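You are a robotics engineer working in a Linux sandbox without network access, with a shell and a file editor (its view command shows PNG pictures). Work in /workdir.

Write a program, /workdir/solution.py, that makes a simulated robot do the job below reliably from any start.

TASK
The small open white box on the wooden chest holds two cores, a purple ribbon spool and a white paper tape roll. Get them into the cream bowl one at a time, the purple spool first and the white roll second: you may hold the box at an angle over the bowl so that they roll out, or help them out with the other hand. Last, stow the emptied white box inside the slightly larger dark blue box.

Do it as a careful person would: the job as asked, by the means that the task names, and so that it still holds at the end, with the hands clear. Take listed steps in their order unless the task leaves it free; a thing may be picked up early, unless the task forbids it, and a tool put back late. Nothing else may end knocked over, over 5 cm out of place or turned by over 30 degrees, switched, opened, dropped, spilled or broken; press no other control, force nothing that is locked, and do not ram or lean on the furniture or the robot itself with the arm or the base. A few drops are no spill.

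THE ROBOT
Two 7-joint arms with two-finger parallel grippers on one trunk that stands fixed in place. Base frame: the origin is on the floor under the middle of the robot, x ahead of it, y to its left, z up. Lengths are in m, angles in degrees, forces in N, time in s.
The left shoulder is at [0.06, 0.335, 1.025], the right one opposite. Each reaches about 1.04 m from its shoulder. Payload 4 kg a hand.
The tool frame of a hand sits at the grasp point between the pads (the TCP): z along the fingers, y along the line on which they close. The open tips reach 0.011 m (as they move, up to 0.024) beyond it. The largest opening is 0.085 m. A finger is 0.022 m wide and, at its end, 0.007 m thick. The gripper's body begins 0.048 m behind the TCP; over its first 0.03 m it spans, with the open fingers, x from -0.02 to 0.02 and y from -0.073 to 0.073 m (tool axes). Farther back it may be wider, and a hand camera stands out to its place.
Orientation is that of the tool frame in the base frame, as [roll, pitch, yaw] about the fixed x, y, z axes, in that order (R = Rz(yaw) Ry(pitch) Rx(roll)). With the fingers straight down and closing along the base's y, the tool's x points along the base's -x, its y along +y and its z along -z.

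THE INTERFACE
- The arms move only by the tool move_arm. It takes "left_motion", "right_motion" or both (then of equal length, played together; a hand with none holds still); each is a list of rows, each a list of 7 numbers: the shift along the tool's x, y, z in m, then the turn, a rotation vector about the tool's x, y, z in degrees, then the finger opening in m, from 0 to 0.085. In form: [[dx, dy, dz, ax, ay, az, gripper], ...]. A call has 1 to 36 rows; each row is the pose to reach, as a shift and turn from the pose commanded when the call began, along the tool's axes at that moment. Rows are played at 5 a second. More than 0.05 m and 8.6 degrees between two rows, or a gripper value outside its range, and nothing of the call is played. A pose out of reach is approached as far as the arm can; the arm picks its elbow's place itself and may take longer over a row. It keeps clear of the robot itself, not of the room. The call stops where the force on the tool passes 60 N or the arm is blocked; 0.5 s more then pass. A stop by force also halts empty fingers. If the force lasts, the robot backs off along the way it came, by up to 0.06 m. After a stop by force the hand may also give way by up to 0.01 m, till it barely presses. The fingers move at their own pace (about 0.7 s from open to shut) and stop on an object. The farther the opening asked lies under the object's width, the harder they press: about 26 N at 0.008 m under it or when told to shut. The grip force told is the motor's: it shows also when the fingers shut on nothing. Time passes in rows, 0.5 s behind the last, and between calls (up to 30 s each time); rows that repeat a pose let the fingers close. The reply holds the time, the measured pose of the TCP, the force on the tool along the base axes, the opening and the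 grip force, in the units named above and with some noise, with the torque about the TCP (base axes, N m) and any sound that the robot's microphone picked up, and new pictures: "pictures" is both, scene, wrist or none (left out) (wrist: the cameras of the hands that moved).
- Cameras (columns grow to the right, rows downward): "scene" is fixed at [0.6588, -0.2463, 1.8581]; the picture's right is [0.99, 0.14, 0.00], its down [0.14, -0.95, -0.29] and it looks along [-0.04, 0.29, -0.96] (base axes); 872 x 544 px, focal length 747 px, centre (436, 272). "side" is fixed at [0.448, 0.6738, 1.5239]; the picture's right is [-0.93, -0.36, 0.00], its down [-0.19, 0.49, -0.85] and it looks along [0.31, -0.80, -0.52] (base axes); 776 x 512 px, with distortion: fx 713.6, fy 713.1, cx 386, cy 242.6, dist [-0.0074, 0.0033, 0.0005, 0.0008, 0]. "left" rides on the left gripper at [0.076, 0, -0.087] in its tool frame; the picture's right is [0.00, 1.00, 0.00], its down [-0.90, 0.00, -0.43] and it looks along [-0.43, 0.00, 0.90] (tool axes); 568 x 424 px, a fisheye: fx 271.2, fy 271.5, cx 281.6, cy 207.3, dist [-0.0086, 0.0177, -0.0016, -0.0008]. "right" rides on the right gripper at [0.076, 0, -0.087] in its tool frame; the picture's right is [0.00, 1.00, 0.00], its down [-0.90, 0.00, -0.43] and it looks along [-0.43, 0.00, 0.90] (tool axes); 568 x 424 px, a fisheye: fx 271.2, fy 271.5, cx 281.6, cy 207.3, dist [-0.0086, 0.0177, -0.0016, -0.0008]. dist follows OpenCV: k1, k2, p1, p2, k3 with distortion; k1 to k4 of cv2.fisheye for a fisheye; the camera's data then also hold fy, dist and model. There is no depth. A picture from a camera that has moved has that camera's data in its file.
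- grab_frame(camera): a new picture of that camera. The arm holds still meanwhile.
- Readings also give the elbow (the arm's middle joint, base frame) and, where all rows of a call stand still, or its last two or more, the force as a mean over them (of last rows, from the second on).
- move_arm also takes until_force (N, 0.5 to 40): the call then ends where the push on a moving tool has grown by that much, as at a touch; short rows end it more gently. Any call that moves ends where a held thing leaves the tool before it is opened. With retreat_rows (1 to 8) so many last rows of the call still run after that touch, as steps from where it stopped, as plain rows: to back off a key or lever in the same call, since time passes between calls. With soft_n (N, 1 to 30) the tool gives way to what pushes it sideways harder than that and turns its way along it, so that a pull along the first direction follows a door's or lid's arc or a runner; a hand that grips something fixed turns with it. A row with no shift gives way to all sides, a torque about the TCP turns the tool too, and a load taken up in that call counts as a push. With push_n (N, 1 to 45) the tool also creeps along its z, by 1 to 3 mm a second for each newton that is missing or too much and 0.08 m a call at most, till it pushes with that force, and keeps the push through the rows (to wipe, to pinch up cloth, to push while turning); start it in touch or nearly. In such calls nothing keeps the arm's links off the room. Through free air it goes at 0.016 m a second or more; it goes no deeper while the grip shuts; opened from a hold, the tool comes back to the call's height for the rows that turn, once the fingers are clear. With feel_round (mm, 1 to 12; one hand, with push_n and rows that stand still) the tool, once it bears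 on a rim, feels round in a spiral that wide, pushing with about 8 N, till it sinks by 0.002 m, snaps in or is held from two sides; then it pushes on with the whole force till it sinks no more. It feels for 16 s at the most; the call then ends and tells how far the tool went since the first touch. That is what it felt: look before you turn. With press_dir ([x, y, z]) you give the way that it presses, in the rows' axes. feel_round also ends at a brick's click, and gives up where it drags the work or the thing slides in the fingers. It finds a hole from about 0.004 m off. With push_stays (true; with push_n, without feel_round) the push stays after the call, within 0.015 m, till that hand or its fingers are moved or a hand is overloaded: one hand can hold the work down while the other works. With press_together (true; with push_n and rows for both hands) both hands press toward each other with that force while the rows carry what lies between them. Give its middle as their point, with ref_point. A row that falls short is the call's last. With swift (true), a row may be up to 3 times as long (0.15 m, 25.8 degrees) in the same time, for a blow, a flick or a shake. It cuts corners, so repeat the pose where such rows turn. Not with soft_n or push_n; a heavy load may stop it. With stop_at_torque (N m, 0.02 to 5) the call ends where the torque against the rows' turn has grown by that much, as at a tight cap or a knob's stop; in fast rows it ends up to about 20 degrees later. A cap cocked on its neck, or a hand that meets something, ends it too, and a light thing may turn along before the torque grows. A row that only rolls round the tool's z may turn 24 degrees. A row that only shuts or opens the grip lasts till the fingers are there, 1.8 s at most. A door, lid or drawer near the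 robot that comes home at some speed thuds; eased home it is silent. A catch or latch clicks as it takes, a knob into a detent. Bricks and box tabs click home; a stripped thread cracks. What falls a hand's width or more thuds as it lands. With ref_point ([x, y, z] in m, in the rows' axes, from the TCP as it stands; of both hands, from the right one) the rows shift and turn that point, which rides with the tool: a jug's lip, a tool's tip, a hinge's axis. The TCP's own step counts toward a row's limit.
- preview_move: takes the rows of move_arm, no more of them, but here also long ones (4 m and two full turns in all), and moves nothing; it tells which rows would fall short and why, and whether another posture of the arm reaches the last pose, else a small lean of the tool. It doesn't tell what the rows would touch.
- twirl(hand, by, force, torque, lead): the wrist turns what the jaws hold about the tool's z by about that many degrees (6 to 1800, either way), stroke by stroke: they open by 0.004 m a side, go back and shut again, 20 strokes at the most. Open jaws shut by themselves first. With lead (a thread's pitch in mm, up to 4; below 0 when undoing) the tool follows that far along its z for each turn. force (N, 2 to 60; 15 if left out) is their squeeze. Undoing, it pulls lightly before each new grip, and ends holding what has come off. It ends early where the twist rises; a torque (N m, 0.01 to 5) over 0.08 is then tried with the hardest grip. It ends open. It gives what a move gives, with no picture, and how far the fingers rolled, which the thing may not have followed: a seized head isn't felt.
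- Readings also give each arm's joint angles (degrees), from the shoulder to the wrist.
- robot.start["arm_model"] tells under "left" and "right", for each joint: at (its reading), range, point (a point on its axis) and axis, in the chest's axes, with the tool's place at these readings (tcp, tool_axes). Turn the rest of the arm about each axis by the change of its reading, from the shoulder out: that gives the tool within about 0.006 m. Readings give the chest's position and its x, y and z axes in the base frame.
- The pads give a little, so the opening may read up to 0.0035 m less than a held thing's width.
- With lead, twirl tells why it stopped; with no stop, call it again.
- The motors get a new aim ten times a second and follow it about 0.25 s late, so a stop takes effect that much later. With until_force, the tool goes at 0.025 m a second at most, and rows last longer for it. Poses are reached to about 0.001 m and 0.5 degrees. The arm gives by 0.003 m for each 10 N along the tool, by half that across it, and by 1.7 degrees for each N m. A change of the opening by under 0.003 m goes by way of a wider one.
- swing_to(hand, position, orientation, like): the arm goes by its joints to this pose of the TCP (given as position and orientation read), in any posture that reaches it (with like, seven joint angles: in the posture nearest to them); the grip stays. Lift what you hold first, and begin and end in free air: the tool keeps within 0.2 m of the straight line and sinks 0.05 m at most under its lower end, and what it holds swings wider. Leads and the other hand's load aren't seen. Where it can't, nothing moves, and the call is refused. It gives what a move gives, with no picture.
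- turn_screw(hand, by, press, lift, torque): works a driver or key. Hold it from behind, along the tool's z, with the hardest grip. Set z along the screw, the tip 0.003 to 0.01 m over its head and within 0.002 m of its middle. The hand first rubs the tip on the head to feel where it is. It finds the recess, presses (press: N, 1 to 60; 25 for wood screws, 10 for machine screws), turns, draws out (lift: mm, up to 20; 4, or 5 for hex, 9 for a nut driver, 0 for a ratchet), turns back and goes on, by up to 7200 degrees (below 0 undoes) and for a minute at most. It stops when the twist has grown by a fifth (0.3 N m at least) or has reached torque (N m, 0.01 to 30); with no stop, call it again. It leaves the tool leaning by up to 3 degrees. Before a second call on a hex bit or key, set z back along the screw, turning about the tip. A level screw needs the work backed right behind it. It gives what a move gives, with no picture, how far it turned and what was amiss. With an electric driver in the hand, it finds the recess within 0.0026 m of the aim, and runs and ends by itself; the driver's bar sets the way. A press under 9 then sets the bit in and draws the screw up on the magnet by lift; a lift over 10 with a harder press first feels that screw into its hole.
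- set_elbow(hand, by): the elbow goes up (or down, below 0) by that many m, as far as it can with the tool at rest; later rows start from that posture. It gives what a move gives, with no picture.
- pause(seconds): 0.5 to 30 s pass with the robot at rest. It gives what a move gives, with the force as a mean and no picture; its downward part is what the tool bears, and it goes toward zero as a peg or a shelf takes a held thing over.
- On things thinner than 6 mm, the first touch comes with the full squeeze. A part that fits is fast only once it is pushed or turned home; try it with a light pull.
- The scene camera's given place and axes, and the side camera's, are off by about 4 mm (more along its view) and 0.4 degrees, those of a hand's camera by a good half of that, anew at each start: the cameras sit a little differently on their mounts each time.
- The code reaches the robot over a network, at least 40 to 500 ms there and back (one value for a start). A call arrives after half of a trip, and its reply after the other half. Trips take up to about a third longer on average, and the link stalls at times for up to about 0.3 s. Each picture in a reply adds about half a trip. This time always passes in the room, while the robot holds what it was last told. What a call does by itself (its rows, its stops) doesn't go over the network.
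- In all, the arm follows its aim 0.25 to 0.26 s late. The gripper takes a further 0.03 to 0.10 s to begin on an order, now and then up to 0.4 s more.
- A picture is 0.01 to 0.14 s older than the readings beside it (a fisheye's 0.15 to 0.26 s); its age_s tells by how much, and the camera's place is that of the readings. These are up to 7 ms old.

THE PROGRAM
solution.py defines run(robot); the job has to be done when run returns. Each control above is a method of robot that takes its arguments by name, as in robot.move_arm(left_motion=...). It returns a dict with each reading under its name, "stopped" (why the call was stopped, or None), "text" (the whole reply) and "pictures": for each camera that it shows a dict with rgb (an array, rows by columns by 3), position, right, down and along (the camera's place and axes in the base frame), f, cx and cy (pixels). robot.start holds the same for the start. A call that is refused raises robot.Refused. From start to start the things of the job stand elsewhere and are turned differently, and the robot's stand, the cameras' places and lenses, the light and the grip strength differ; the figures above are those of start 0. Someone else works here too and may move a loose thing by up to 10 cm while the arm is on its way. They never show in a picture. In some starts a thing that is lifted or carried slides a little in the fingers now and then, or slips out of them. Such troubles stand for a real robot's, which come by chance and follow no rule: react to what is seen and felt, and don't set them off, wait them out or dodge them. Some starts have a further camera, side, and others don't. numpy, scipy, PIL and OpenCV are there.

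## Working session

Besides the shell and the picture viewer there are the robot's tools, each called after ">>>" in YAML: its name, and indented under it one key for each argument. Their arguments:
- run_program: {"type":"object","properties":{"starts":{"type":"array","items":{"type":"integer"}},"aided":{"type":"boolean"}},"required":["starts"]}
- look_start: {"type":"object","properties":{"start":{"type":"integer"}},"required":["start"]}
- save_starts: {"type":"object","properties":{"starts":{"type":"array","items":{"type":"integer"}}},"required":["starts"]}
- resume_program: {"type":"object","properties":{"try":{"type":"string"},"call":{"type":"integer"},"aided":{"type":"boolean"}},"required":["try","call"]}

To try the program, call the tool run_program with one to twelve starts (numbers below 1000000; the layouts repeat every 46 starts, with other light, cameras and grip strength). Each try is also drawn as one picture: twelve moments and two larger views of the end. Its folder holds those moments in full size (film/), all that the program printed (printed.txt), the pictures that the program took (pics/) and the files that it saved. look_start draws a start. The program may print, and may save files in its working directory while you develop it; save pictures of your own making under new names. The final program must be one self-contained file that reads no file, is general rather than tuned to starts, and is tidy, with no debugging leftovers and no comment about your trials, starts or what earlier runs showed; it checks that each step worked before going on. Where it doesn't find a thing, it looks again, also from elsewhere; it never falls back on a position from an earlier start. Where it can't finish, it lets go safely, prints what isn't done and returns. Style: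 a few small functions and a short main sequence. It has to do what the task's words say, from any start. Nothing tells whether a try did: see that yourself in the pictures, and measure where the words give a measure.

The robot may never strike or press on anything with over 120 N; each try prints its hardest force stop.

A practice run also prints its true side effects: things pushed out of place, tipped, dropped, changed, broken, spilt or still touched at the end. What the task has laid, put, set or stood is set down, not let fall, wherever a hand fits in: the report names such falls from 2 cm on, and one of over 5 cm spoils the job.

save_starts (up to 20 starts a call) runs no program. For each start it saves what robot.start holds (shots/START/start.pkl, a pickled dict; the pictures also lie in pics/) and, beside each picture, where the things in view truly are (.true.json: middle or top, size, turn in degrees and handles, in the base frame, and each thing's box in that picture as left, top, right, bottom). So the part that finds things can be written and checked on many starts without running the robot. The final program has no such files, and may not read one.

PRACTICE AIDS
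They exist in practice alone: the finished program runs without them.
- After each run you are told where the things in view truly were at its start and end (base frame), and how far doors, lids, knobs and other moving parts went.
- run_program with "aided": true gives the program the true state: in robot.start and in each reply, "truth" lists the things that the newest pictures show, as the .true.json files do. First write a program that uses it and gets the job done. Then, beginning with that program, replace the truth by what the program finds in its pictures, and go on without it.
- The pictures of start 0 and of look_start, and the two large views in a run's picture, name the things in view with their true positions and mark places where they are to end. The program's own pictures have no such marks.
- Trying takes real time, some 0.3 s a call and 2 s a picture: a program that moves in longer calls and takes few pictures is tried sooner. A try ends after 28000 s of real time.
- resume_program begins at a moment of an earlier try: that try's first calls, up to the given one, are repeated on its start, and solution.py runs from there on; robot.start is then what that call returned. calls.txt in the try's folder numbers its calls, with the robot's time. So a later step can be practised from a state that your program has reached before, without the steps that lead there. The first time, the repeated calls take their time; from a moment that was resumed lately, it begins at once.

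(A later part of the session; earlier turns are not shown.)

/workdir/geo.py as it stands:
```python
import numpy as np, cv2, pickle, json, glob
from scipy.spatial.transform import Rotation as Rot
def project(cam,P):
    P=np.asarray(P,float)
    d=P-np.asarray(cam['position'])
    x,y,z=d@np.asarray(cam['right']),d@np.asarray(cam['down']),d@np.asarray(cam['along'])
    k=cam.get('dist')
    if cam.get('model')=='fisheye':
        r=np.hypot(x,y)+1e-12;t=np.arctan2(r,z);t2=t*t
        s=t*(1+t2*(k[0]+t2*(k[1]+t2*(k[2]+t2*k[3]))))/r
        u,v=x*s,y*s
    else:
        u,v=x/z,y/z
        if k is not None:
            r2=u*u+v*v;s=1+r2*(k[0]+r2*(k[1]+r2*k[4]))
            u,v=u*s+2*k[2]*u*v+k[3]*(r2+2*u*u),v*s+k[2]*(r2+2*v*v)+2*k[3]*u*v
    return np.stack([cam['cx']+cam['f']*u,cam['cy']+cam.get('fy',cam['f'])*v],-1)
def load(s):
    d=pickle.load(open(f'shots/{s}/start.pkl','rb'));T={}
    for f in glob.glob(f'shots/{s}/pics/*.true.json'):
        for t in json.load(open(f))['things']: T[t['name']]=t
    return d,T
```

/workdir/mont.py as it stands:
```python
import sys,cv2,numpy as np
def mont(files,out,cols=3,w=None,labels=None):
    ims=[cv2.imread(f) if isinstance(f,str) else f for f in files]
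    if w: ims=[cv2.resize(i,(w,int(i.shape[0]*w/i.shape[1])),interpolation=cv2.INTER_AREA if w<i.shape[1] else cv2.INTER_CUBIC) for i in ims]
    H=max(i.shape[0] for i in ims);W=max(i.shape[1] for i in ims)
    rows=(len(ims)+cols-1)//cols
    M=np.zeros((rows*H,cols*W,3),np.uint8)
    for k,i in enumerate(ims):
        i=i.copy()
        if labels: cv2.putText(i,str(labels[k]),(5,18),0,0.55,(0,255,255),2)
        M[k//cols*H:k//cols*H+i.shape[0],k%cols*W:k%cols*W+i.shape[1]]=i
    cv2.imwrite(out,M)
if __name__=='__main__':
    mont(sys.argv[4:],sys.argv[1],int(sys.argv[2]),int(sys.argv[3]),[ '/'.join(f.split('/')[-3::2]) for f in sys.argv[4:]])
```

View /workdir/v/a.png

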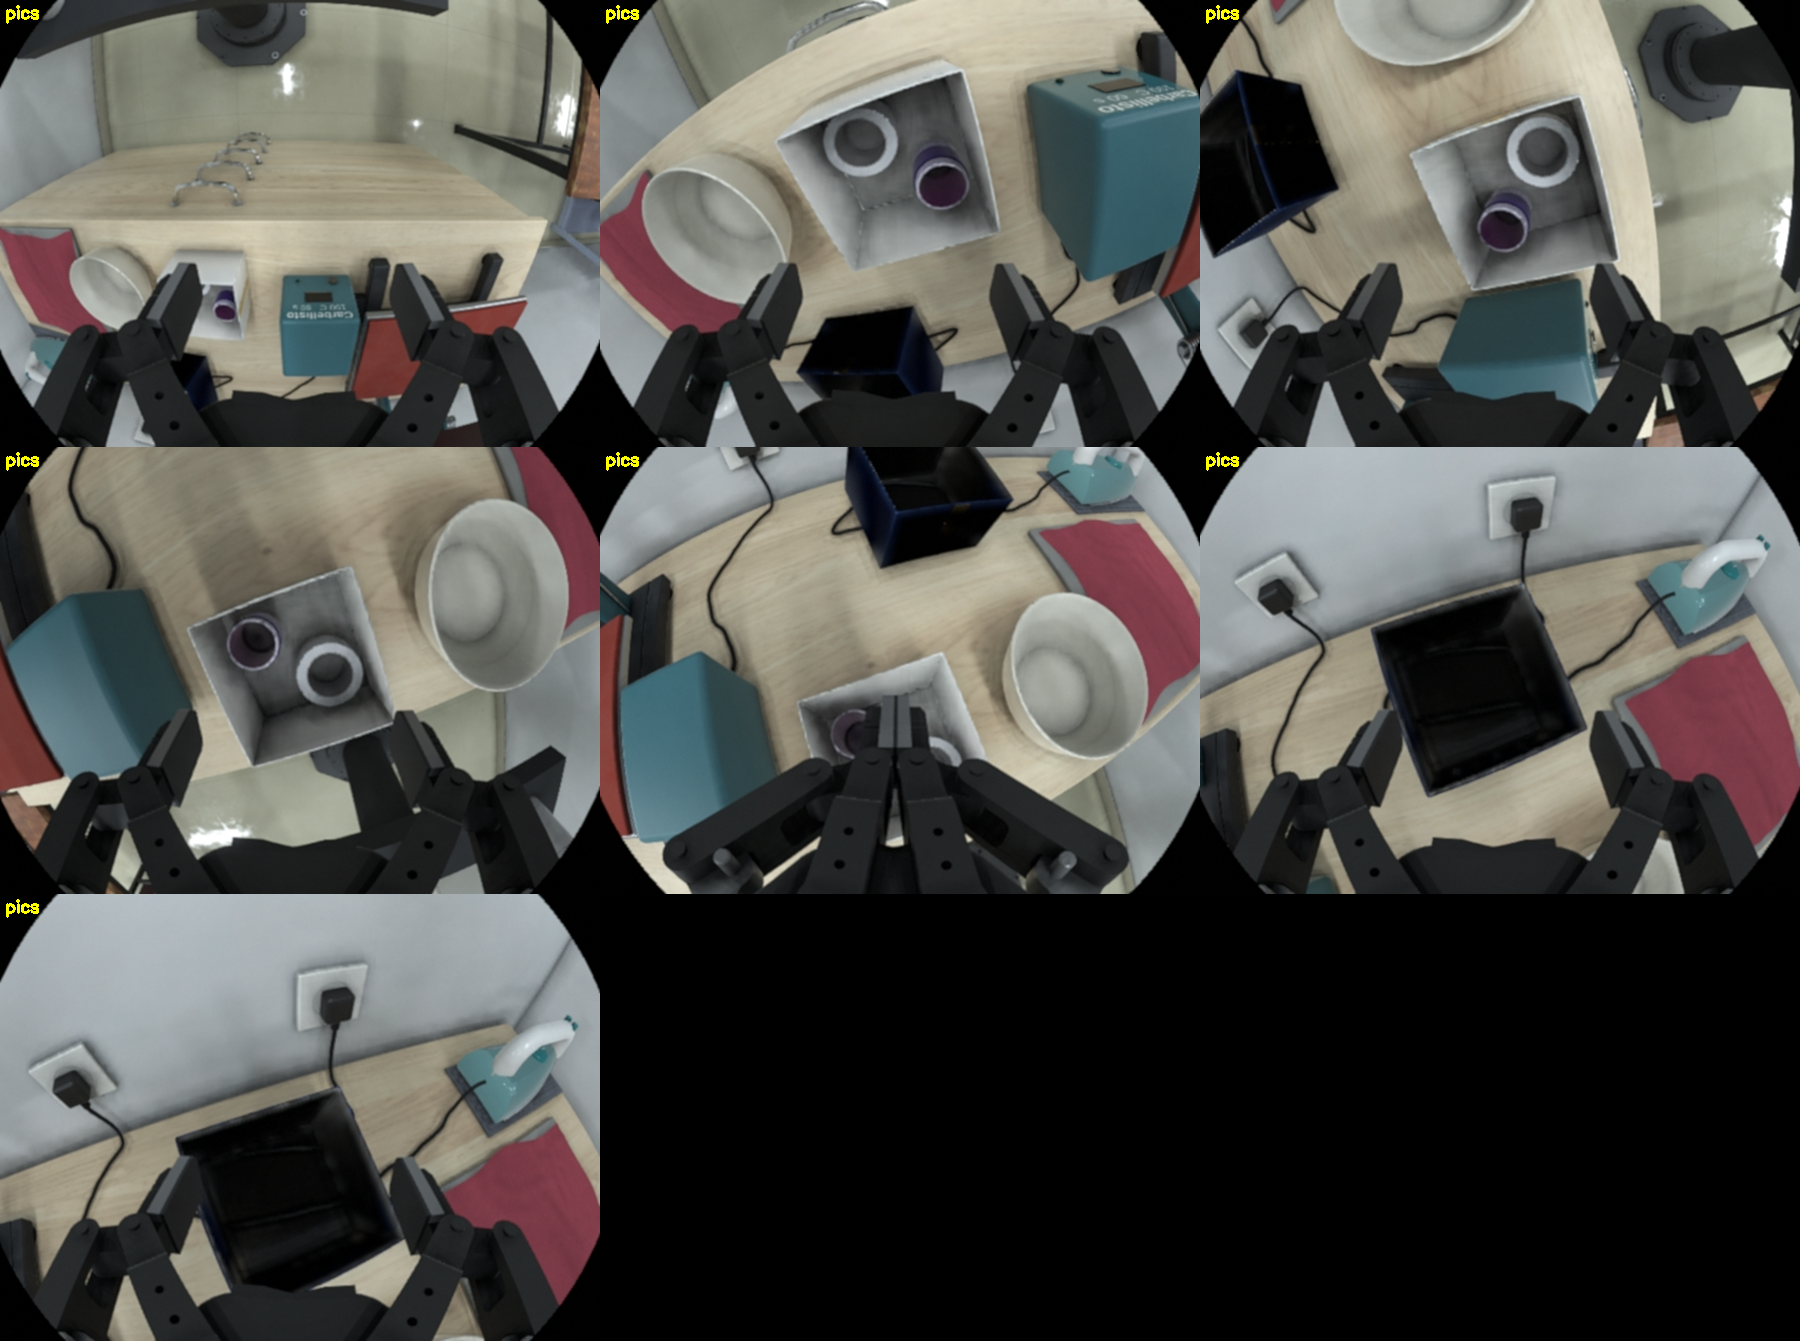

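View /workdir/v/b.png

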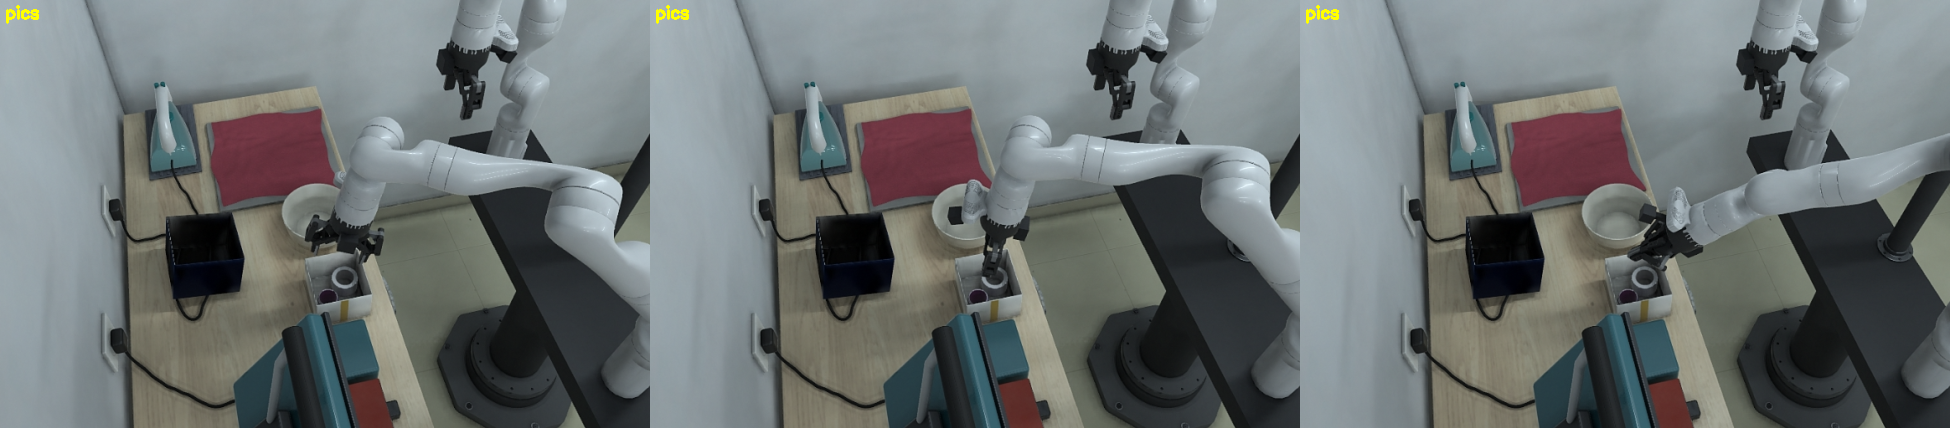

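```bash
cd /workdir; cat > solution.py <<'E'
import numpy as np, pickle
from scipy.spatial.transform import Rotation as Rot
SH={'left':np.array([.06,.335,1.025]),'right':np.array([.06,-.335,1.025])}
def tool(lean, heading, roll=0):
    return (Rot.from_euler('z',heading,degrees=True)*Rot.from_euler('y',-lean,degrees=True)*Rot.from_euler('x',180,degrees=True)*Rot.from_euler('z',roll,degrees=True))
class Arm:
    def __init__(s,robot,hand):
        s.robot,s.hand=robot,hand;s.take(robot.start);s.grip=.085;s.home=(s.p,s.R)
    def take(s,r):
        s.r=r;s.p=np.array(r[s.hand+'_position']);s.R=Rot.from_euler('xyz',r[s.hand+'_orientation'],degrees=True);return r
    def rel(s,poses):
        return [[*map(float,s.R.inv().apply(p-s.p)),*map(float,(s.R.inv()*R).as_rotvec(degrees=True)),s.grip] for p,R in poses]
    def go(s,q,Q,**kw):
        d=(s.R.inv()*Q).as_rotvec()
        n=int(max(2,np.ceil(1.57*np.linalg.norm(q-s.p)/.048),np.ceil(1.57*np.degrees(np.linalg.norm(d))/8.4)))
        f=list((1-np.cos(np.arange(1,n+1)/n*np.pi))/2)+[1]
        s.take(s.robot.move_arm(**{s.hand+'_motion':s.rel([(s.p+(q-s.p)*k,s.R*Rot.from_rotvec(d*k)) for k in f])},**kw))
        print('go',np.round(1000*(s.p-q),1),round(np.degrees((s.R.inv()*Q).magnitude()),2),s.r['stopped'],s.r[s.hand+'_joint angles'],s.r['t'])
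        return s.r
    def view(s,target,dist,side=0):
        h=np.degrees(np.arctan2(*(target-SH[s.hand])[1::-1]))
        for lean in range(20,70,2):
            R=tool(lean,h)
            p=target-R.apply(np.array([.076,0,-.087])+dist*np.array([-.43,0,.9])+[0,side,0])
            if np.linalg.norm(p-R.apply([0,0,.31])-SH[s.hand])<.715: return p,R
def run(robot):
    log=[]
    t={t['name']:t for t in robot.start['truth']}
    w=np.array(t['small white gift box']['centre']);b=np.array(t['small blue gift box']['centre']);o=np.array(t['scrap bowl']['centre'])
    L=Arm(robot,'left')
    def snap(tag,c='left'):
        r=robot.grab_frame(camera=c);r['tag']=tag;r['arm']=L.r|{'pictures':0};log.append(r)
    L.go(L.p,tool(0,0,90))
    for sd in (.04,-.04):
        L.go(*L.view(w+[0,0,.03],.2,sd));snap('white')
    L.go(*L.view(o+[0,0,.03],.25));snap('bowl')
    for sd in (.04,-.04):
        L.go(*L.view(b+[0,0,.05],.26,sd));snap('blue')
    pickle.dump((robot.start,log),open('log.pkl','wb'))
E
```

```text
(no output)
```

>>> run_program:
  starts: [0,1,3,7,14,17,22,26]
  aided: true

```text
start 0: the program ran to its end; ended at 17 s after 11 calls; force stops 0; side effects: none; picture: runs/004_start0/film.png
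truly, at the start (base frame, m): purple ribbon spool middle [0.667, 0.127, 0.88], turned 180.0 degrees; scrap bowl middle [0.599, -0.077, 0.888], turned -5.0 degrees; white tape roll middle [0.618, 0.078, 0.872], turned 180.0 degrees; small white gift box middle [0.64, 0.1, 0.894], turned 180.0 degrees; small blue gift box middle [0.839, -0.076, 0.911], turned 49.0 degrees; heat press power key middle [0.618, 0.3, 0.88], slid to -0.0 (shut 0.0, open 0.002)
truly, at the end (base frame, m): purple ribbon spool middle [0.667, 0.127, 0.88], turned 180.0 degrees; scrap bowl middle [0.599, -0.077, 0.888], turned -5.0 degrees; white tape roll middle [0.618, 0.078, 0.872], turned 180.0 degrees; small white gift box middle [0.64, 0.1, 0.894], turned 180.0 degrees; small blue gift box middle [0.839, -0.076, 0.911], turned 49.0 degrees; iron cord middle [0.927, -0.109, 0.867]; iron plug middle [1.088, -0.15, 0.98], turned -90.0 degrees; red wrapping cloth middle [0.704, -0.353, 0.863], its own corners [[0.544, -0.186, 0.862], [0.54, -0.49, 0.866], [0.846, -0.507, 0.864], [0.851, -0.202, 0.863]], 100% lying open; felted pressing board middle [0.703, -0.35, 0.856], turned -90.0 degrees; top paper chest drawer middle [0.735, 0.07, 0.731], slid to 0.0 (shut 0.0, open 0.453); heat press plug middle [1.088, 0.17, 0.98], turned -90.0 degrees; heat press cord middle [0.949, 0.231, 0.866]
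truly, parts that move: heat press power key slides from 0 (shut) to 2 (open) mm: -0 at the start, -0 to -0 on the way, -0 at the end; top paper chest drawer slides from 0 (shut) to 453 (open) mm: 0 at the start, 0 to 0 on the way, 0 at the end; heat press lid turns from 0 (shut) to 55 (open) degrees: 54.9 at the start, 54.9 to 54.9 on the way, 54.9 at the end; second paper chest drawer slides from 0 (shut) to 453 (open) mm: 0 at the start, 0 to 0 on the way, 0 at the end
go [-0.2  0.5  0.4] 0.36 None [11.5, 8.4, -9.7, 78.8, 1.6, 93.0, 69.3] 4.2
go [-0.8  1.5 -0.1] 0.26 None [18.5, 27.6, 3.0, 79.4, -4.3, 53.1, 7.7] 7.9
go [ 1.2 -1.4 -2.2] 0.28 None [28.5, 28.0, 3.9, 79.2, -0.8, 52.8, -3.2] 9.7
go [-2.3  1.3  2.5] 0.2 None [36.3, 34.2, -1.2, 59.8, 0.7, 66.1, 0.2] 11.8
go [ 0.7 -1.6 -0.9] 0.42 None [23.5, 49.0, -0.3, 33.3, -3.1, 59.9, 4.8] 14.6
go [0.6 1.9 0.6] 0.31 None [31.5, 48.3, 2.5, 34.5, -0.1, 59.3, -2.5] 16.3

start 1: the program ran to its end; ended at 19 s after 11 calls; force stops 0; side effects: none; picture: runs/004_start1/film.png
truly, at the start (base frame, m): purple ribbon spool middle [0.667, 0.127, 0.88], turned 180.0 degrees; scrap bowl middle [0.64, -0.09, 0.888], turned 180.0 degrees; white tape roll middle [0.618, 0.078, 0.872], turned 180.0 degrees; small white gift box middle [0.64, 0.1, 0.894], turned 180.0 degrees; small blue gift box middle [0.848, 0.041, 0.907], turned 156.0 degrees; heat press power key middle [0.618, 0.3, 0.88], slid to -0.0 (shut 0.0, open 0.002)
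truly, at the end (base frame, m): purple ribbon spool middle [0.667, 0.127, 0.88], turned 180.0 degrees; scrap bowl middle [0.64, -0.09, 0.888], turned 180.0 degrees; white tape roll middle [0.618, 0.078, 0.872], turned 180.0 degrees; small white gift box middle [0.64, 0.1, 0.894], turned 180.0 degrees; small blue gift box middle [0.848, 0.041, 0.907], turned 156.0 degrees; iron cord middle [0.95, -0.11, 0.864]; heat press plug middle [1.088, 0.17, 0.98], turned -90.0 degrees; heat press cord middle [0.949, 0.231, 0.866]; iron plug middle [1.088, -0.15, 0.98], turned -90.0 degrees; top paper chest drawer middle [0.735, 0.07, 0.731], slid to 0.0 (shut 0.0, open 0.453); heat press power key middle [0.618, 0.3, 0.88], slid to -0.0 (shut 0.0, open 0.002); heat press middle [0.788, 0.43, 0.945], turned -90.0 degrees
truly, parts that move: heat press power key slides from 0 (shut) to 2 (open) mm: -0 at the start, -0 to -0 on the way, -0 at the end; top paper chest drawer slides from 0 (shut) to 453 (open) mm: 0 at the start, 0 to 0 on the way, 0 at the end; heat press lid turns from 0 (shut) to 55 (open) degrees: 54.9 at the start, 54.9 to 54.9 on the way, 54.9 at the end; second paper chest drawer slides from 0 (shut) to 453 (open) mm: 0 at the start, 0 to 0 on the way, 0 at the end
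go [-0.6  0.4  0.5] 0.24 None [9.8, 4.7, -6.2, 78.5, 0.6, 96.7, 73.9] 4.3
go [-0.9 -1.4 -0.5] 0.25 None [19.5, 27.8, 4.1, 79.1, -4.9, 53.4, 8.3] 8.1
go [-0.1 -0.5  1.2] 0.25 None [29.1, 27.7, 4.9, 79.0, -1.5, 53.5, -2.2] 10.1
go [ 3.  -0.4  0.1] 0.38 None [35.8, 41.7, 0.7, 46.5, -0.8, 71.6, 0.7] 12.8
go [-0.5  0.2 -1.7] 0.32 None [16.8, 46.1, 2.2, 36.9, -5.0, 63.3, 5.5] 16.0
go [-1.2  0.7 -0.9] 0.18 None [25.2, 45.6, 4.7, 37.9, -1.9, 62.6, -2.2] 18.0

start 3: the program ran to its end; ended at 12 s after 11 calls; force stops 0; side effects: none; picture: runs/004_start3/film.png
truly, at the start (base frame, m): purple ribbon spool middle [0.717, 0.127, 0.88], turned 180.0 degrees; scrap bowl middle [0.692, -0.079, 0.888], turned -81.0 degrees; white tape roll middle [0.668, 0.078, 0.872], turned 180.0 degrees; small white gift box middle [0.69, 0.1, 0.894], turned 180.0 degrees; small blue gift box middle [0.903, -0.06, 0.916], turned -138.0 degrees
truly, at the end (base frame, m): purple ribbon spool middle [0.717, 0.127, 0.88], turned 180.0 degrees; scrap bowl middle [0.692, -0.079, 0.888], turned -81.0 degrees; white tape roll middle [0.668, 0.078, 0.872], turned 180.0 degrees; small white gift box middle [0.69, 0.1, 0.894], turned 180.0 degrees; small blue gift box middle [0.903, -0.06, 0.916], turned -138.0 degrees
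go [0.  0.5 0. ] 0.3 None [10.4, 38.1, 117.8, 78.2, -37.6, 116.2, -175.2] 5.4
go [-372.4  427.6  160.3] 70.95 None [11.0, 40.1, 120.2, 79.2, -39.1, 117.3, -175.3] 6.4
go [-343.5  499.5  157.9] 70.95 None [11.7, 40.3, 120.5, 79.9, -39.1, 117.1, -175.3] 7.6
go [-364.8  636.6  112.6] 58.48 None [12.1, 40.4, 120.9, 80.6, -39.3, 117.1, -175.5] 8.9
go [-536.3  556.5   73.3] 75.67 None [12.5, 40.7, 121.0, 80.8, -39.4, 117.1, -175.7] 10.2
go [-502.   627.    72.5] 75.67 None [12.8, 40.8, 121.3, 81.1, -39.4, 117.1, -175.8] 11.5

start 7: the program ran to its end; ended at 16 s after 11 calls; force stops 0; side effects: none; picture: runs/004_start7/film.png
truly, at the start (base frame, m): purple ribbon spool middle [0.717, 0.177, 0.88], turned 180.0 degrees; scrap bowl middle [0.725, -0.014, 0.888], turned -172.0 degrees; white tape roll middle [0.668, 0.128, 0.872], turned 180.0 degrees; small white gift box middle [0.69, 0.15, 0.894], turned 180.0 degrees; small blue gift box middle [0.955, 0.009, 0.906], turned 4.0 degrees; heat press power key middle [0.667, 0.35, 0.88], slid to -0.0 (shut 0.0, open 0.002)
truly, at the end (base frame, m): purple ribbon spool middle [0.717, 0.177, 0.88], turned 180.0 degrees; scrap bowl middle [0.725, -0.014, 0.888], turned -172.0 degrees; white tape roll middle [0.668, 0.128, 0.872], turned 180.0 degrees; small white gift box middle [0.69, 0.15, 0.894], turned 180.0 degrees; small blue gift box middle [0.955, 0.009, 0.906], turned 4.0 degrees; iron cord middle [1.013, -0.052, 0.864]; iron plug middle [1.138, -0.1, 0.98], turned -90.0 degrees; heat press plug middle [1.138, 0.22, 0.98], turned -90.0 degrees; top paper chest drawer middle [0.785, 0.12, 0.731], slid to 0.0 (shut 0.0, open 0.453); heat press cord middle [0.999, 0.282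, 0.866]; red wrapping cloth middle [0.755, -0.302, 0.863], its own corners [[0.594, -0.135, 0.862], [0.59, -0.439, 0.866], [0.897, -0.456, 0.864], [0.902, -0.152, 0.863]], 100% lying open; felted pressing board middle [0.753, -0.3, 0.856], turned -90.0 degrees
truly, parts that move: heat press power key slides from 0 (shut) to 2 (open) mm: -0 at the start, -0 to -0 on the way, -0 at the end; top paper chest drawer slides from 0 (shut) to 453 (open) mm: 0 at the start, 0 to 0 on the way, 0 at the end; heat press lid turns from 0 (shut) to 55 (open) degrees: 54.9 at the start, 54.9 to 54.9 on the way, 54.9 at the end; second paper chest drawer slides from 0 (shut) to 453 (open) mm: 0 at the start, 0 to 0 on the way, 0 at the end
go [0.  0.3 0.2] 0.24 None [-15.2, 6.2, -34.6, 82.4, 3.7, 92.7, 71.0] 4.2
go [-0.1 -0.1  1. ] 0.14 None [2.0, 33.3, -16.9, 71.1, 10.3, 56.9, -2.3] 8.0
go [0.4 0.5 0.3] 0.34 None [11.6, 33.1, -15.1, 71.4, 12.5, 56.9, -12.0] 9.6
go [-1.6 -2.  -1.3] 0.26 None [22.8, 49.1, -16.6, 33.7, 13.8, 78.2, -4.2] 11.5
go [2.9 1.  1.8] 0.08 None [12.0, 54.4, -15.7, 31.3, 12.9, 49.2, -0.2] 13.8
go [-0.2 -1.8  0.3] 0.11 None [20.2, 53.3, -11.3, 33.4, 15.4, 48.2, -8.7] 15.4

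start 14: the program ran to its end; ended at 16 s after 11 calls; force stops 0; side effects: none; picture: runs/004_start14/film.png
truly, at the start (base frame, m): purple ribbon spool middle [0.667, 0.127, 0.88], turned 180.0 degrees; scrap bowl middle [0.64, -0.09, 0.888], turned 180.0 degrees; white tape roll middle [0.618, 0.078, 0.872], turned 180.0 degrees; small white gift box middle [0.64, 0.1, 0.894], turned 180.0 degrees; small blue gift box middle [0.891, 0.035, 0.905], turned -21.0 degrees; heat press power key middle [0.618, 0.3, 0.88], slid to -0.0 (shut 0.0, open 0.002); red wrapping cloth middle [0.705, -0.352, 0.863], its own corners [[0.544, -0.185, 0.862], [0.54, -0.49, 0.866], [0.846, -0.507, 0.864], [0.852, -0.202, 0.863]], 100% lying open; felted pressing board middle [0.703, -0.35, 0.856], turned -90.0 degrees
truly, at the end (base frame, m): purple ribbon spool middle [0.667, 0.127, 0.88], turned 180.0 degrees; scrap bowl middle [0.64, -0.09, 0.888], turned 180.0 degrees; white tape roll middle [0.618, 0.078, 0.872], turned 180.0 degrees; small white gift box middle [0.64, 0.1, 0.894], turned 180.0 degrees; small blue gift box middle [0.891, 0.035, 0.905], turned -21.0 degrees; iron cord middle [0.943, -0.107, 0.87]; heat press plug middle [1.088, 0.17, 0.98], turned -90.0 degrees; iron plug middle [1.088, -0.15, 0.98], turned -90.0 degrees; heat press cord middle [0.949, 0.231, 0.866]; top paper chest drawer middle [0.735, 0.07, 0.731], slid to 0.0 (shut 0.0, open 0.453); heat press power key middle [0.618, 0.3, 0.88], slid to -0.0 (shut 0.0, open 0.002); red wrapping cloth middle [0.705, -0.352, 0.863], its own corners [[0.544, -0.185, 0.862], [0.54, -0.49, 0.866], [0.846, -0.507, 0.864], [0.852, -0.202, 0.863]], 100% lying open; felted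 pressing board middle [0.703, -0.35, 0.856], turned -90.0 degrees; heat press middle [0.788, 0.43, 0.945], turned -90.0 degrees
truly, parts that move: heat press power key slides from 0 (shut) to 2 (open) mm: -0 at the start, -0 to -0 on the way, -0 at the end; top paper chest drawer slides from 0 (shut) to 453 (open) mm: 0 at the start, 0 to 0 on the way, 0 at the end; heat press lid turns from 0 (shut) to 55 (open) degrees: 54.9 at the start, 54.9 to 54.9 on the way, 54.9 at the end; second paper chest drawer slides from 0 (shut) to 453 (open) mm: 0 at the start, 0 to 0 on the way, 0 at the end
go [-0.7  0.6  0.5] 0.28 None [-3.6, 8.5, -26.5, 79.5, 3.8, 92.7, 67.6] 4.2
go [ 1.4 -0.3 -0.6] 0.28 None [10.2, 28.8, -10.7, 78.3, 5.1, 53.6, 0.8] 7.8
go [ 0.3  1.1 -2.1] 0.23 None [20.1, 28.4, -9.4, 79.0, 8.1, 53.3, -9.5] 9.4
go [-0.8 -1.2 -1.7] 0.34 None [30.8, 42.0, -12.8, 47.2, 9.6, 71.4, -3.9] 11.5
go [-0.9 -0.9  5. ] 0.29 None [13.2, 49.8, -9.9, 32.6, 6.7, 60.2, 1.8] 14.4
go [ 1.6  1.5 -3. ] 0.27 None [20.9, 49.6, -6.9, 34.0, 9.0, 58.9, -6.1] 15.9

start 17: the program ran to its end; ended at 16 s after 11 calls; force stops 0; side effects: none; picture: runs/004_start17/film.png
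truly, at the start (base frame, m): purple ribbon spool middle [0.667, 0.177, 0.88], turned 180.0 degrees; scrap bowl middle [0.659, -0.029, 0.888], turned -10.0 degrees; white tape roll middle [0.618, 0.128, 0.872], turned 180.0 degrees; small white gift box middle [0.64, 0.15, 0.894], turned 180.0 degrees; small blue gift box middle [0.903, 0.009, 0.922], turned -31.0 degrees; heat press power key middle [0.617, 0.35, 0.88], slid to -0.0 (shut 0.0, open 0.002); red wrapping cloth middle [0.705, -0.302, 0.863], its own corners [[0.544, -0.135, 0.862], [0.54, -0.439, 0.866], [0.847, -0.456, 0.864], [0.852, -0.152, 0.863]], 100% lying open; felted pressing board middle [0.703, -0.3, 0.856], turned -90.0 degrees
truly, at the end (base frame, m): purple ribbon spool middle [0.667, 0.177, 0.88], turned 180.0 degrees; scrap bowl middle [0.659, -0.029, 0.888], turned -10.0 degrees; white tape roll middle [0.618, 0.128, 0.872], turned 180.0 degrees; small white gift box middle [0.64, 0.15, 0.894], turned 180.0 degrees; small blue gift box middle [0.903, 0.009, 0.922], turned -31.0 degrees; iron cord middle [0.96, -0.06, 0.872]; iron plug middle [1.088, -0.1, 0.98], turned -90.0 degrees; heat press plug middle [1.088, 0.22, 0.98], turned -90.0 degrees; heat press cord middle [0.949, 0.282, 0.866]; red wrapping cloth middle [0.705, -0.302, 0.863], its own corners [[0.544, -0.135, 0.862], [0.54, -0.439, 0.866], [0.847, -0.456, 0.864], [0.852, -0.152, 0.863]], 100% lying open; felted pressing board middle [0.703, -0.3, 0.856], turned -90.0 degrees; top paper chest drawer middle [0.735, 0.12, 0.731], slid to 0.0 (shut 0.0, open 0.453)
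truly, parts that move: heat press power key slides from 0 (shut) to 2 (open) mm: -0 at the start, -0 to -0 on the way, -0 at the end; top paper chest drawer slides from 0 (shut) to 453 (open) mm: 0 at the start, 0 to 0 on the way, 0 at the end; heat press lid turns from 0 (shut) to 55 (open) degrees: 54.9 at the start, 54.9 to 54.9 on the way, 54.9 at the end; second paper chest drawer slides from 0 (shut) to 453 (open) mm: 0 at the start, 0 to 0 on the way, 0 at the end
go [ 0.7  0.4 -0.2] 0.22 None [6.1, 1.2, -5.2, 86.7, 0.2, 92.1, 78.6] 4.2
go [-1.  -2.7  0.6] 0.2 None [15.3, 25.6, 4.5, 82.6, -5.3, 52.1, 8.7] 7.9
go [-1.   1.5 -0.8] 0.17 None [24.9, 25.4, 5.1, 83.2, -1.7, 51.5, -2.0] 9.5
go [-1.2 -1.7  0.6] 0.38 None [31.6, 38.2, 1.1, 52.8, -0.5, 69.0, 0.6] 11.6
go [ 3.5  1.4 -1.6] 0.27 None [17.0, 52.4, 1.4, 26.3, -4.7, 61.7, 5.3] 14.2
go [-0.8 -1.3  1.6] 0.37 None [25.5, 50.8, 4.4, 29.1, -1.6, 60.0, -2.8] 16.0

start 22: the program ran to its end; ended at 20 s after 11 calls; force stops 0; side effects: none; picture: runs/004_start22/film.png
truly, at the start (base frame, m): purple ribbon spool middle [0.717, 0.127, 0.88], turned 180.0 degrees; scrap bowl middle [0.69, -0.09, 0.888], turned 180.0 degrees; white tape roll middle [0.668, 0.078, 0.872], turned 180.0 degrees; small white gift box middle [0.69, 0.1, 0.894], turned 180.0 degrees; small blue gift box middle [0.994, 0.022, 0.907], turned -5.0 degrees; heat press power key middle [0.668, 0.3, 0.88], slid to -0.0 (shut 0.0, open 0.002)
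truly, at the end (base frame, m): purple ribbon spool middle [0.717, 0.127, 0.88], turned 180.0 degrees; scrap bowl middle [0.69, -0.09, 0.888], turned 180.0 degrees; white tape roll middle [0.668, 0.078, 0.872], turned 180.0 degrees; small white gift box middle [0.69, 0.1, 0.894], turned 180.0 degrees; small blue gift box middle [0.994, 0.022, 0.907], turned -5.0 degrees; iron cord middle [1.005, -0.101, 0.865]; heat press plug middle [1.138, 0.17, 0.98], turned -90.0 degrees; iron plug middle [1.138, -0.15, 0.98], turned -90.0 degrees; heat press cord middle [0.999, 0.231, 0.866]; top paper chest drawer middle [0.785, 0.07, 0.731], slid to 0.0 (shut 0.0, open 0.453); heat press power key middle [0.668, 0.3, 0.88], slid to -0.0 (shut 0.0, open 0.002); red wrapping cloth middle [0.755, -0.352, 0.863], its own corners [[0.594, -0.185, 0.862], [0.59, -0.49, 0.866], [0.896, -0.507, 0.864], [0.902, -0.202, 0.863]], 100% lying open; felted pressing board middle [0.753, -0.35, 0.856], turned -90.0 degrees
truly, parts that move: heat press power key slides from 0 (shut) to 2 (open) mm: -0 at the start, -0 to -0 on the way, -0 at the end; top paper chest drawer slides from 0 (shut) to 453 (open) mm: 0 at the start, 0 to 0 on the way, 0 at the end; heat press lid turns from 0 (shut) to 55 (open) degrees: 54.9 at the start, 54.9 to 54.9 on the way, 54.9 at the end; second paper chest drawer slides from 0 (shut) to 453 (open) mm: 0 at the start, 0 to 0 on the way, 0 at the end
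go [ 0.2  0.6 -0.2] 0.14 None [-8.8, 9.3, -32.9, 79.2, 4.9, 93.0, 66.4] 4.3
go [-0.2  0.1  0.6] 0.23 None [8.4, 35.1, -13.8, 67.6, 8.7, 58.1, -1.3] 8.4
go [-0.6  0.  -0.1] 0.23 None [17.5, 34.9, -12.4, 68.0, 10.8, 58.1, -9.9] 10.7
go [ 1.4 -0.7  0.1] 0.28 None [30.2, 51.3, -14.0, 28.5, 12.1, 80.6, -3.1] 13.6
go [ 0.2 -0.5 -0.4] 0.2 None [10.8, 56.0, -15.1, 32.0, 12.8, 43.1, -0.4] 17.2
go [-0.3  0.6  0.1] 0.21 None [18.8, 55.3, -10.3, 32.9, 15.2, 42.8, -8.7] 19.5

start 26: the program ran to its end; ended at 17 s after 11 calls; force stops 0; side effects: none; picture: runs/004_start26/film.png
truly, at the start (base frame, m): purple ribbon spool middle [0.667, 0.077, 0.88], turned 180.0 degrees; scrap bowl middle [0.641, -0.128, 0.888], turned 0.0 degrees; white tape roll middle [0.618, 0.028, 0.872], turned 180.0 degrees; small white gift box middle [0.64, 0.05, 0.894], turned 180.0 degrees; small blue gift box middle [0.846, -0.095, 0.918], turned -67.0 degrees; heat press power key middle [0.618, 0.25, 0.88], slid to -0.0 (shut 0.0, open 0.002)
truly, at the end (base frame, m): purple ribbon spool middle [0.667, 0.077, 0.88], turned 180.0 degrees; scrap bowl middle [0.641, -0.128, 0.888], turned 0.0 degrees; white tape roll middle [0.618, 0.028, 0.872], turned 180.0 degrees; small white gift box middle [0.64, 0.05, 0.894], turned 180.0 degrees; small blue gift box middle [0.846, -0.095, 0.918], turned -67.0 degrees; iron cord middle [0.951, -0.157, 0.869]; iron plug middle [1.088, -0.2, 0.98], turned -90.0 degrees; top paper chest drawer middle [0.735, 0.02, 0.731], slid to 0.0 (shut 0.0, open 0.453); red wrapping cloth middle [0.705, -0.402, 0.863], its own corners [[0.544, -0.235, 0.862], [0.54, -0.54, 0.866], [0.846, -0.557, 0.864], [0.852, -0.252, 0.863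]], 100% lying open; felted pressing board middle [0.703, -0.4, 0.856], turned -90.0 degrees; heat press plug middle [1.088, 0.12, 0.98], turned -90.0 degrees; heat press cord middle [0.949, 0.181, 0.866]; heat press power key middle [0.618, 0.25, 0.88], slid to -0.0 (shut 0.0, open 0.002)
truly, parts that move: heat press power key slides from 0 (shut) to 2 (open) mm: -0 at the start, -0 to -0 on the way, -0 at the end; top paper chest drawer slides from 0 (shut) to 453 (open) mm: 0 at the start, 0 to 0 on the way, 0 at the end; heat press lid turns from 0 (shut) to 55 (open) degrees: 54.9 at the start, 54.9 to 54.9 on the way, 54.9 at the end; second paper chest drawer slides from 0 (shut) to 453 (open) mm: 0 at the start, 0 to 0 on the way, 0 at the end
go [-0.4 -0.1  0.2] 0.25 None [34.1, 4.7, 2.1, 69.2, 0.0, 106.1, 58.1] 4.3
go [ 0.1  0.6 -0.7] 0.03 None [30.2, 30.8, 15.6, 75.0, -12.9, 55.7, 13.5] 7.8
go [ 1.5 -1.  -0.1] 0.14 None [39.6, 30.9, 16.3, 74.8, -9.7, 55.4, 3.3] 9.6
go [-2.5  0.6  0.2] 0.56 None [41.9, 45.9, 12.0, 38.4, -10.1, 76.5, 3.6] 11.8
go [ 3.5 -2.3  3.1] 0.32 None [27.8, 49.9, 13.0, 31.5, -16.2, 59.6, 8.9] 14.5
go [-2.7  3.  -1.6] 0.24 None [36.3, 47.9, 15.5, 36.8, -12.7, 56.3, 2.2] 16.4
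```

```bash
cd /workdir; python3 -c "
from geo import *
for s in range(36):
    d,T=load(s)
    l,r=d['left_joint angles'],d['right_joint angles']
    if abs(l[2])>45 or abs(r[2])>45 or l[6]<90 or r[6]<90 or s<2: print(s,l,d['left_position'],d['left_orientation'],r,d['right_position'])
print({(c,d['pictures'][c]['rgb'].shape,d['pictures'][c].get('model'),round(d['pictures'][c]['f'],-1)) for s in range(36) for d in [load(s)[0]] for c in ('left','right')})
print({(c,d['pictures'][c]['rgb'].shape,d['pictures'][c].get('model')) for s in range(36) for d in [load(s)[0]] for c in ('scene','side')})
"
python3 - <<'E'
import pickle,sys
sys.path.insert(0,'/workdir')
from mont import mont
ims=[]
for s in (0,1,17,22):
    st,log=pickle.load(open(f'/workdir/runs/004_start{s}/log.pkl','rb'))
    ims+=[log[i]['pictures']['left']['rgb'][...,::-1] for i in (0,2,3)]
mont(ims,'/workdir/v/a.png',3)
E
```

```text
0 [4.5, 8.9, -18.1, 78.6, 2.8, 92.9, 157.8] [0.4115, 0.2054, 1.1476] [-180.0, 0.0, -180.0] [31.2, 4.2, -0.4, 69.9, 0.0, 105.9, 148.4] [0.343, -0.1545, 1.2208]
1 [5.5, 4.9, -11.0, 78.4, 1.0, 96.6, 163.6] [0.3937, 0.2377, 1.1718] [-180.0, 0.1, -180.0] [24.8, 8.1, -13.2, 79.3, 1.7, 92.7, 142.3] [0.3588, -0.1126, 1.1477]
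3 [-31.2, 5.0, 16.6, 77.1, -1.5, 98.1, -132.4] [0.305, 0.58, 1.1786] [180.0, 0.0, 180.0] [33.5, 7.0, -1.2, 71.0, 0.2, 102.0, 145.3] [0.3546, -0.1256, 1.1981]
4 [27.4, 5.2, -6.5, 74.2, 0.6, 100.6, 146.3] [0.3489, 0.1407, 1.193] [180.0, 0.0, 180.0] [-32.3, 15.5, -67.1, 79.4, 14.3, 94.3, 147.0] [0.4043, -0.2189, 1.1477]
8 [-2.6, 16.0, -38.0, 72.4, 9.8, 94.7, 146.5] [0.4297, 0.1632, 1.1479] [180.0, 0.0, -180.0] [-29.6, 13.6, -62.2, 75.6, 12.1, 97.7, 149.7] [0.4032, -0.2214, 1.1695]
9 [-20.7, 14.4, -54.3, 77.3, 11.7, 94.1, 148.2] [0.4132, 0.2016, 1.1478] [-180.0, 0.0, -180.0] [0.6, 14.7, -32.0, 73.1, 7.7, 94.3, 148.8] [0.4281, -0.1677, 1.1476]
12 [-16.9, 14.5, -50.7, 76.4, 11.2, 94.1, 148.0] [0.4168, 0.1945, 1.1481] [-179.9, 0.1, 180.0] [30.7, 5.0, -2.3, 72.9, 0.2, 102.1, 147.0] [0.3478, -0.1432, 1.2006]
18 [-15.5, 12.6, -45.8, 77.4, 9.0, 93.6, 150.9] [0.4133, 0.2014, 1.148] [-179.9, 0.1, -180.0] [36.4, 11.8, -3.6, 74.5, 0.7, 93.7, 140.1] [0.3682, -0.0769, 1.1479]
22 [-18.8, 11.1, -46.7, 79.0, 8.1, 93.2, 153.1] [0.4074, 0.2135, 1.148] [180.0, 0.1, -180.0] [24.7, 7.3, -12.3, 80.2, 1.5, 92.7, 143.1] [0.3565, -0.12, 1.1476]
25 [33.5, 5.6, 0.1, 72.7, 0.0, 101.8, 146.6] [0.3504, 0.137, 1.198] [-180.0, 0.0, -180.0] [-31.5, 15.6, -66.7, 79.1, 14.4, 94.4, 146.7] [0.4055, -0.2168, 1.1479]
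26 [30.8, 4.9, -1.5, 69.0, 0.1, 106.1, 147.8] [0.3453, 0.1495, 1.2218] [-180.0, 0.0, -180.0] [-16.2, 13.5, -48.2, 76.9, 10.0, 93.8, 149.5] [0.4149, -0.1981, 1.1482]
27 [-44.3, 21.8, -87.3, 81.7, 21.9, 96.7, 139.9] [0.3941, 0.2367, 1.1478] [-180.0, 0.0, -180.0] [33.4, 5.4, -0.4, 77.5, 0.0, 97.1, 146.2] [0.3518, -0.1337, 1.1731]
{('right', (424, 568, 3), 'fisheye', 270.0), ('left', (424, 568, 3), 'fisheye', 270.0)}
{('scene', (544, 872, 3), None), ('side', (512, 776, 3), 'radial')}
```

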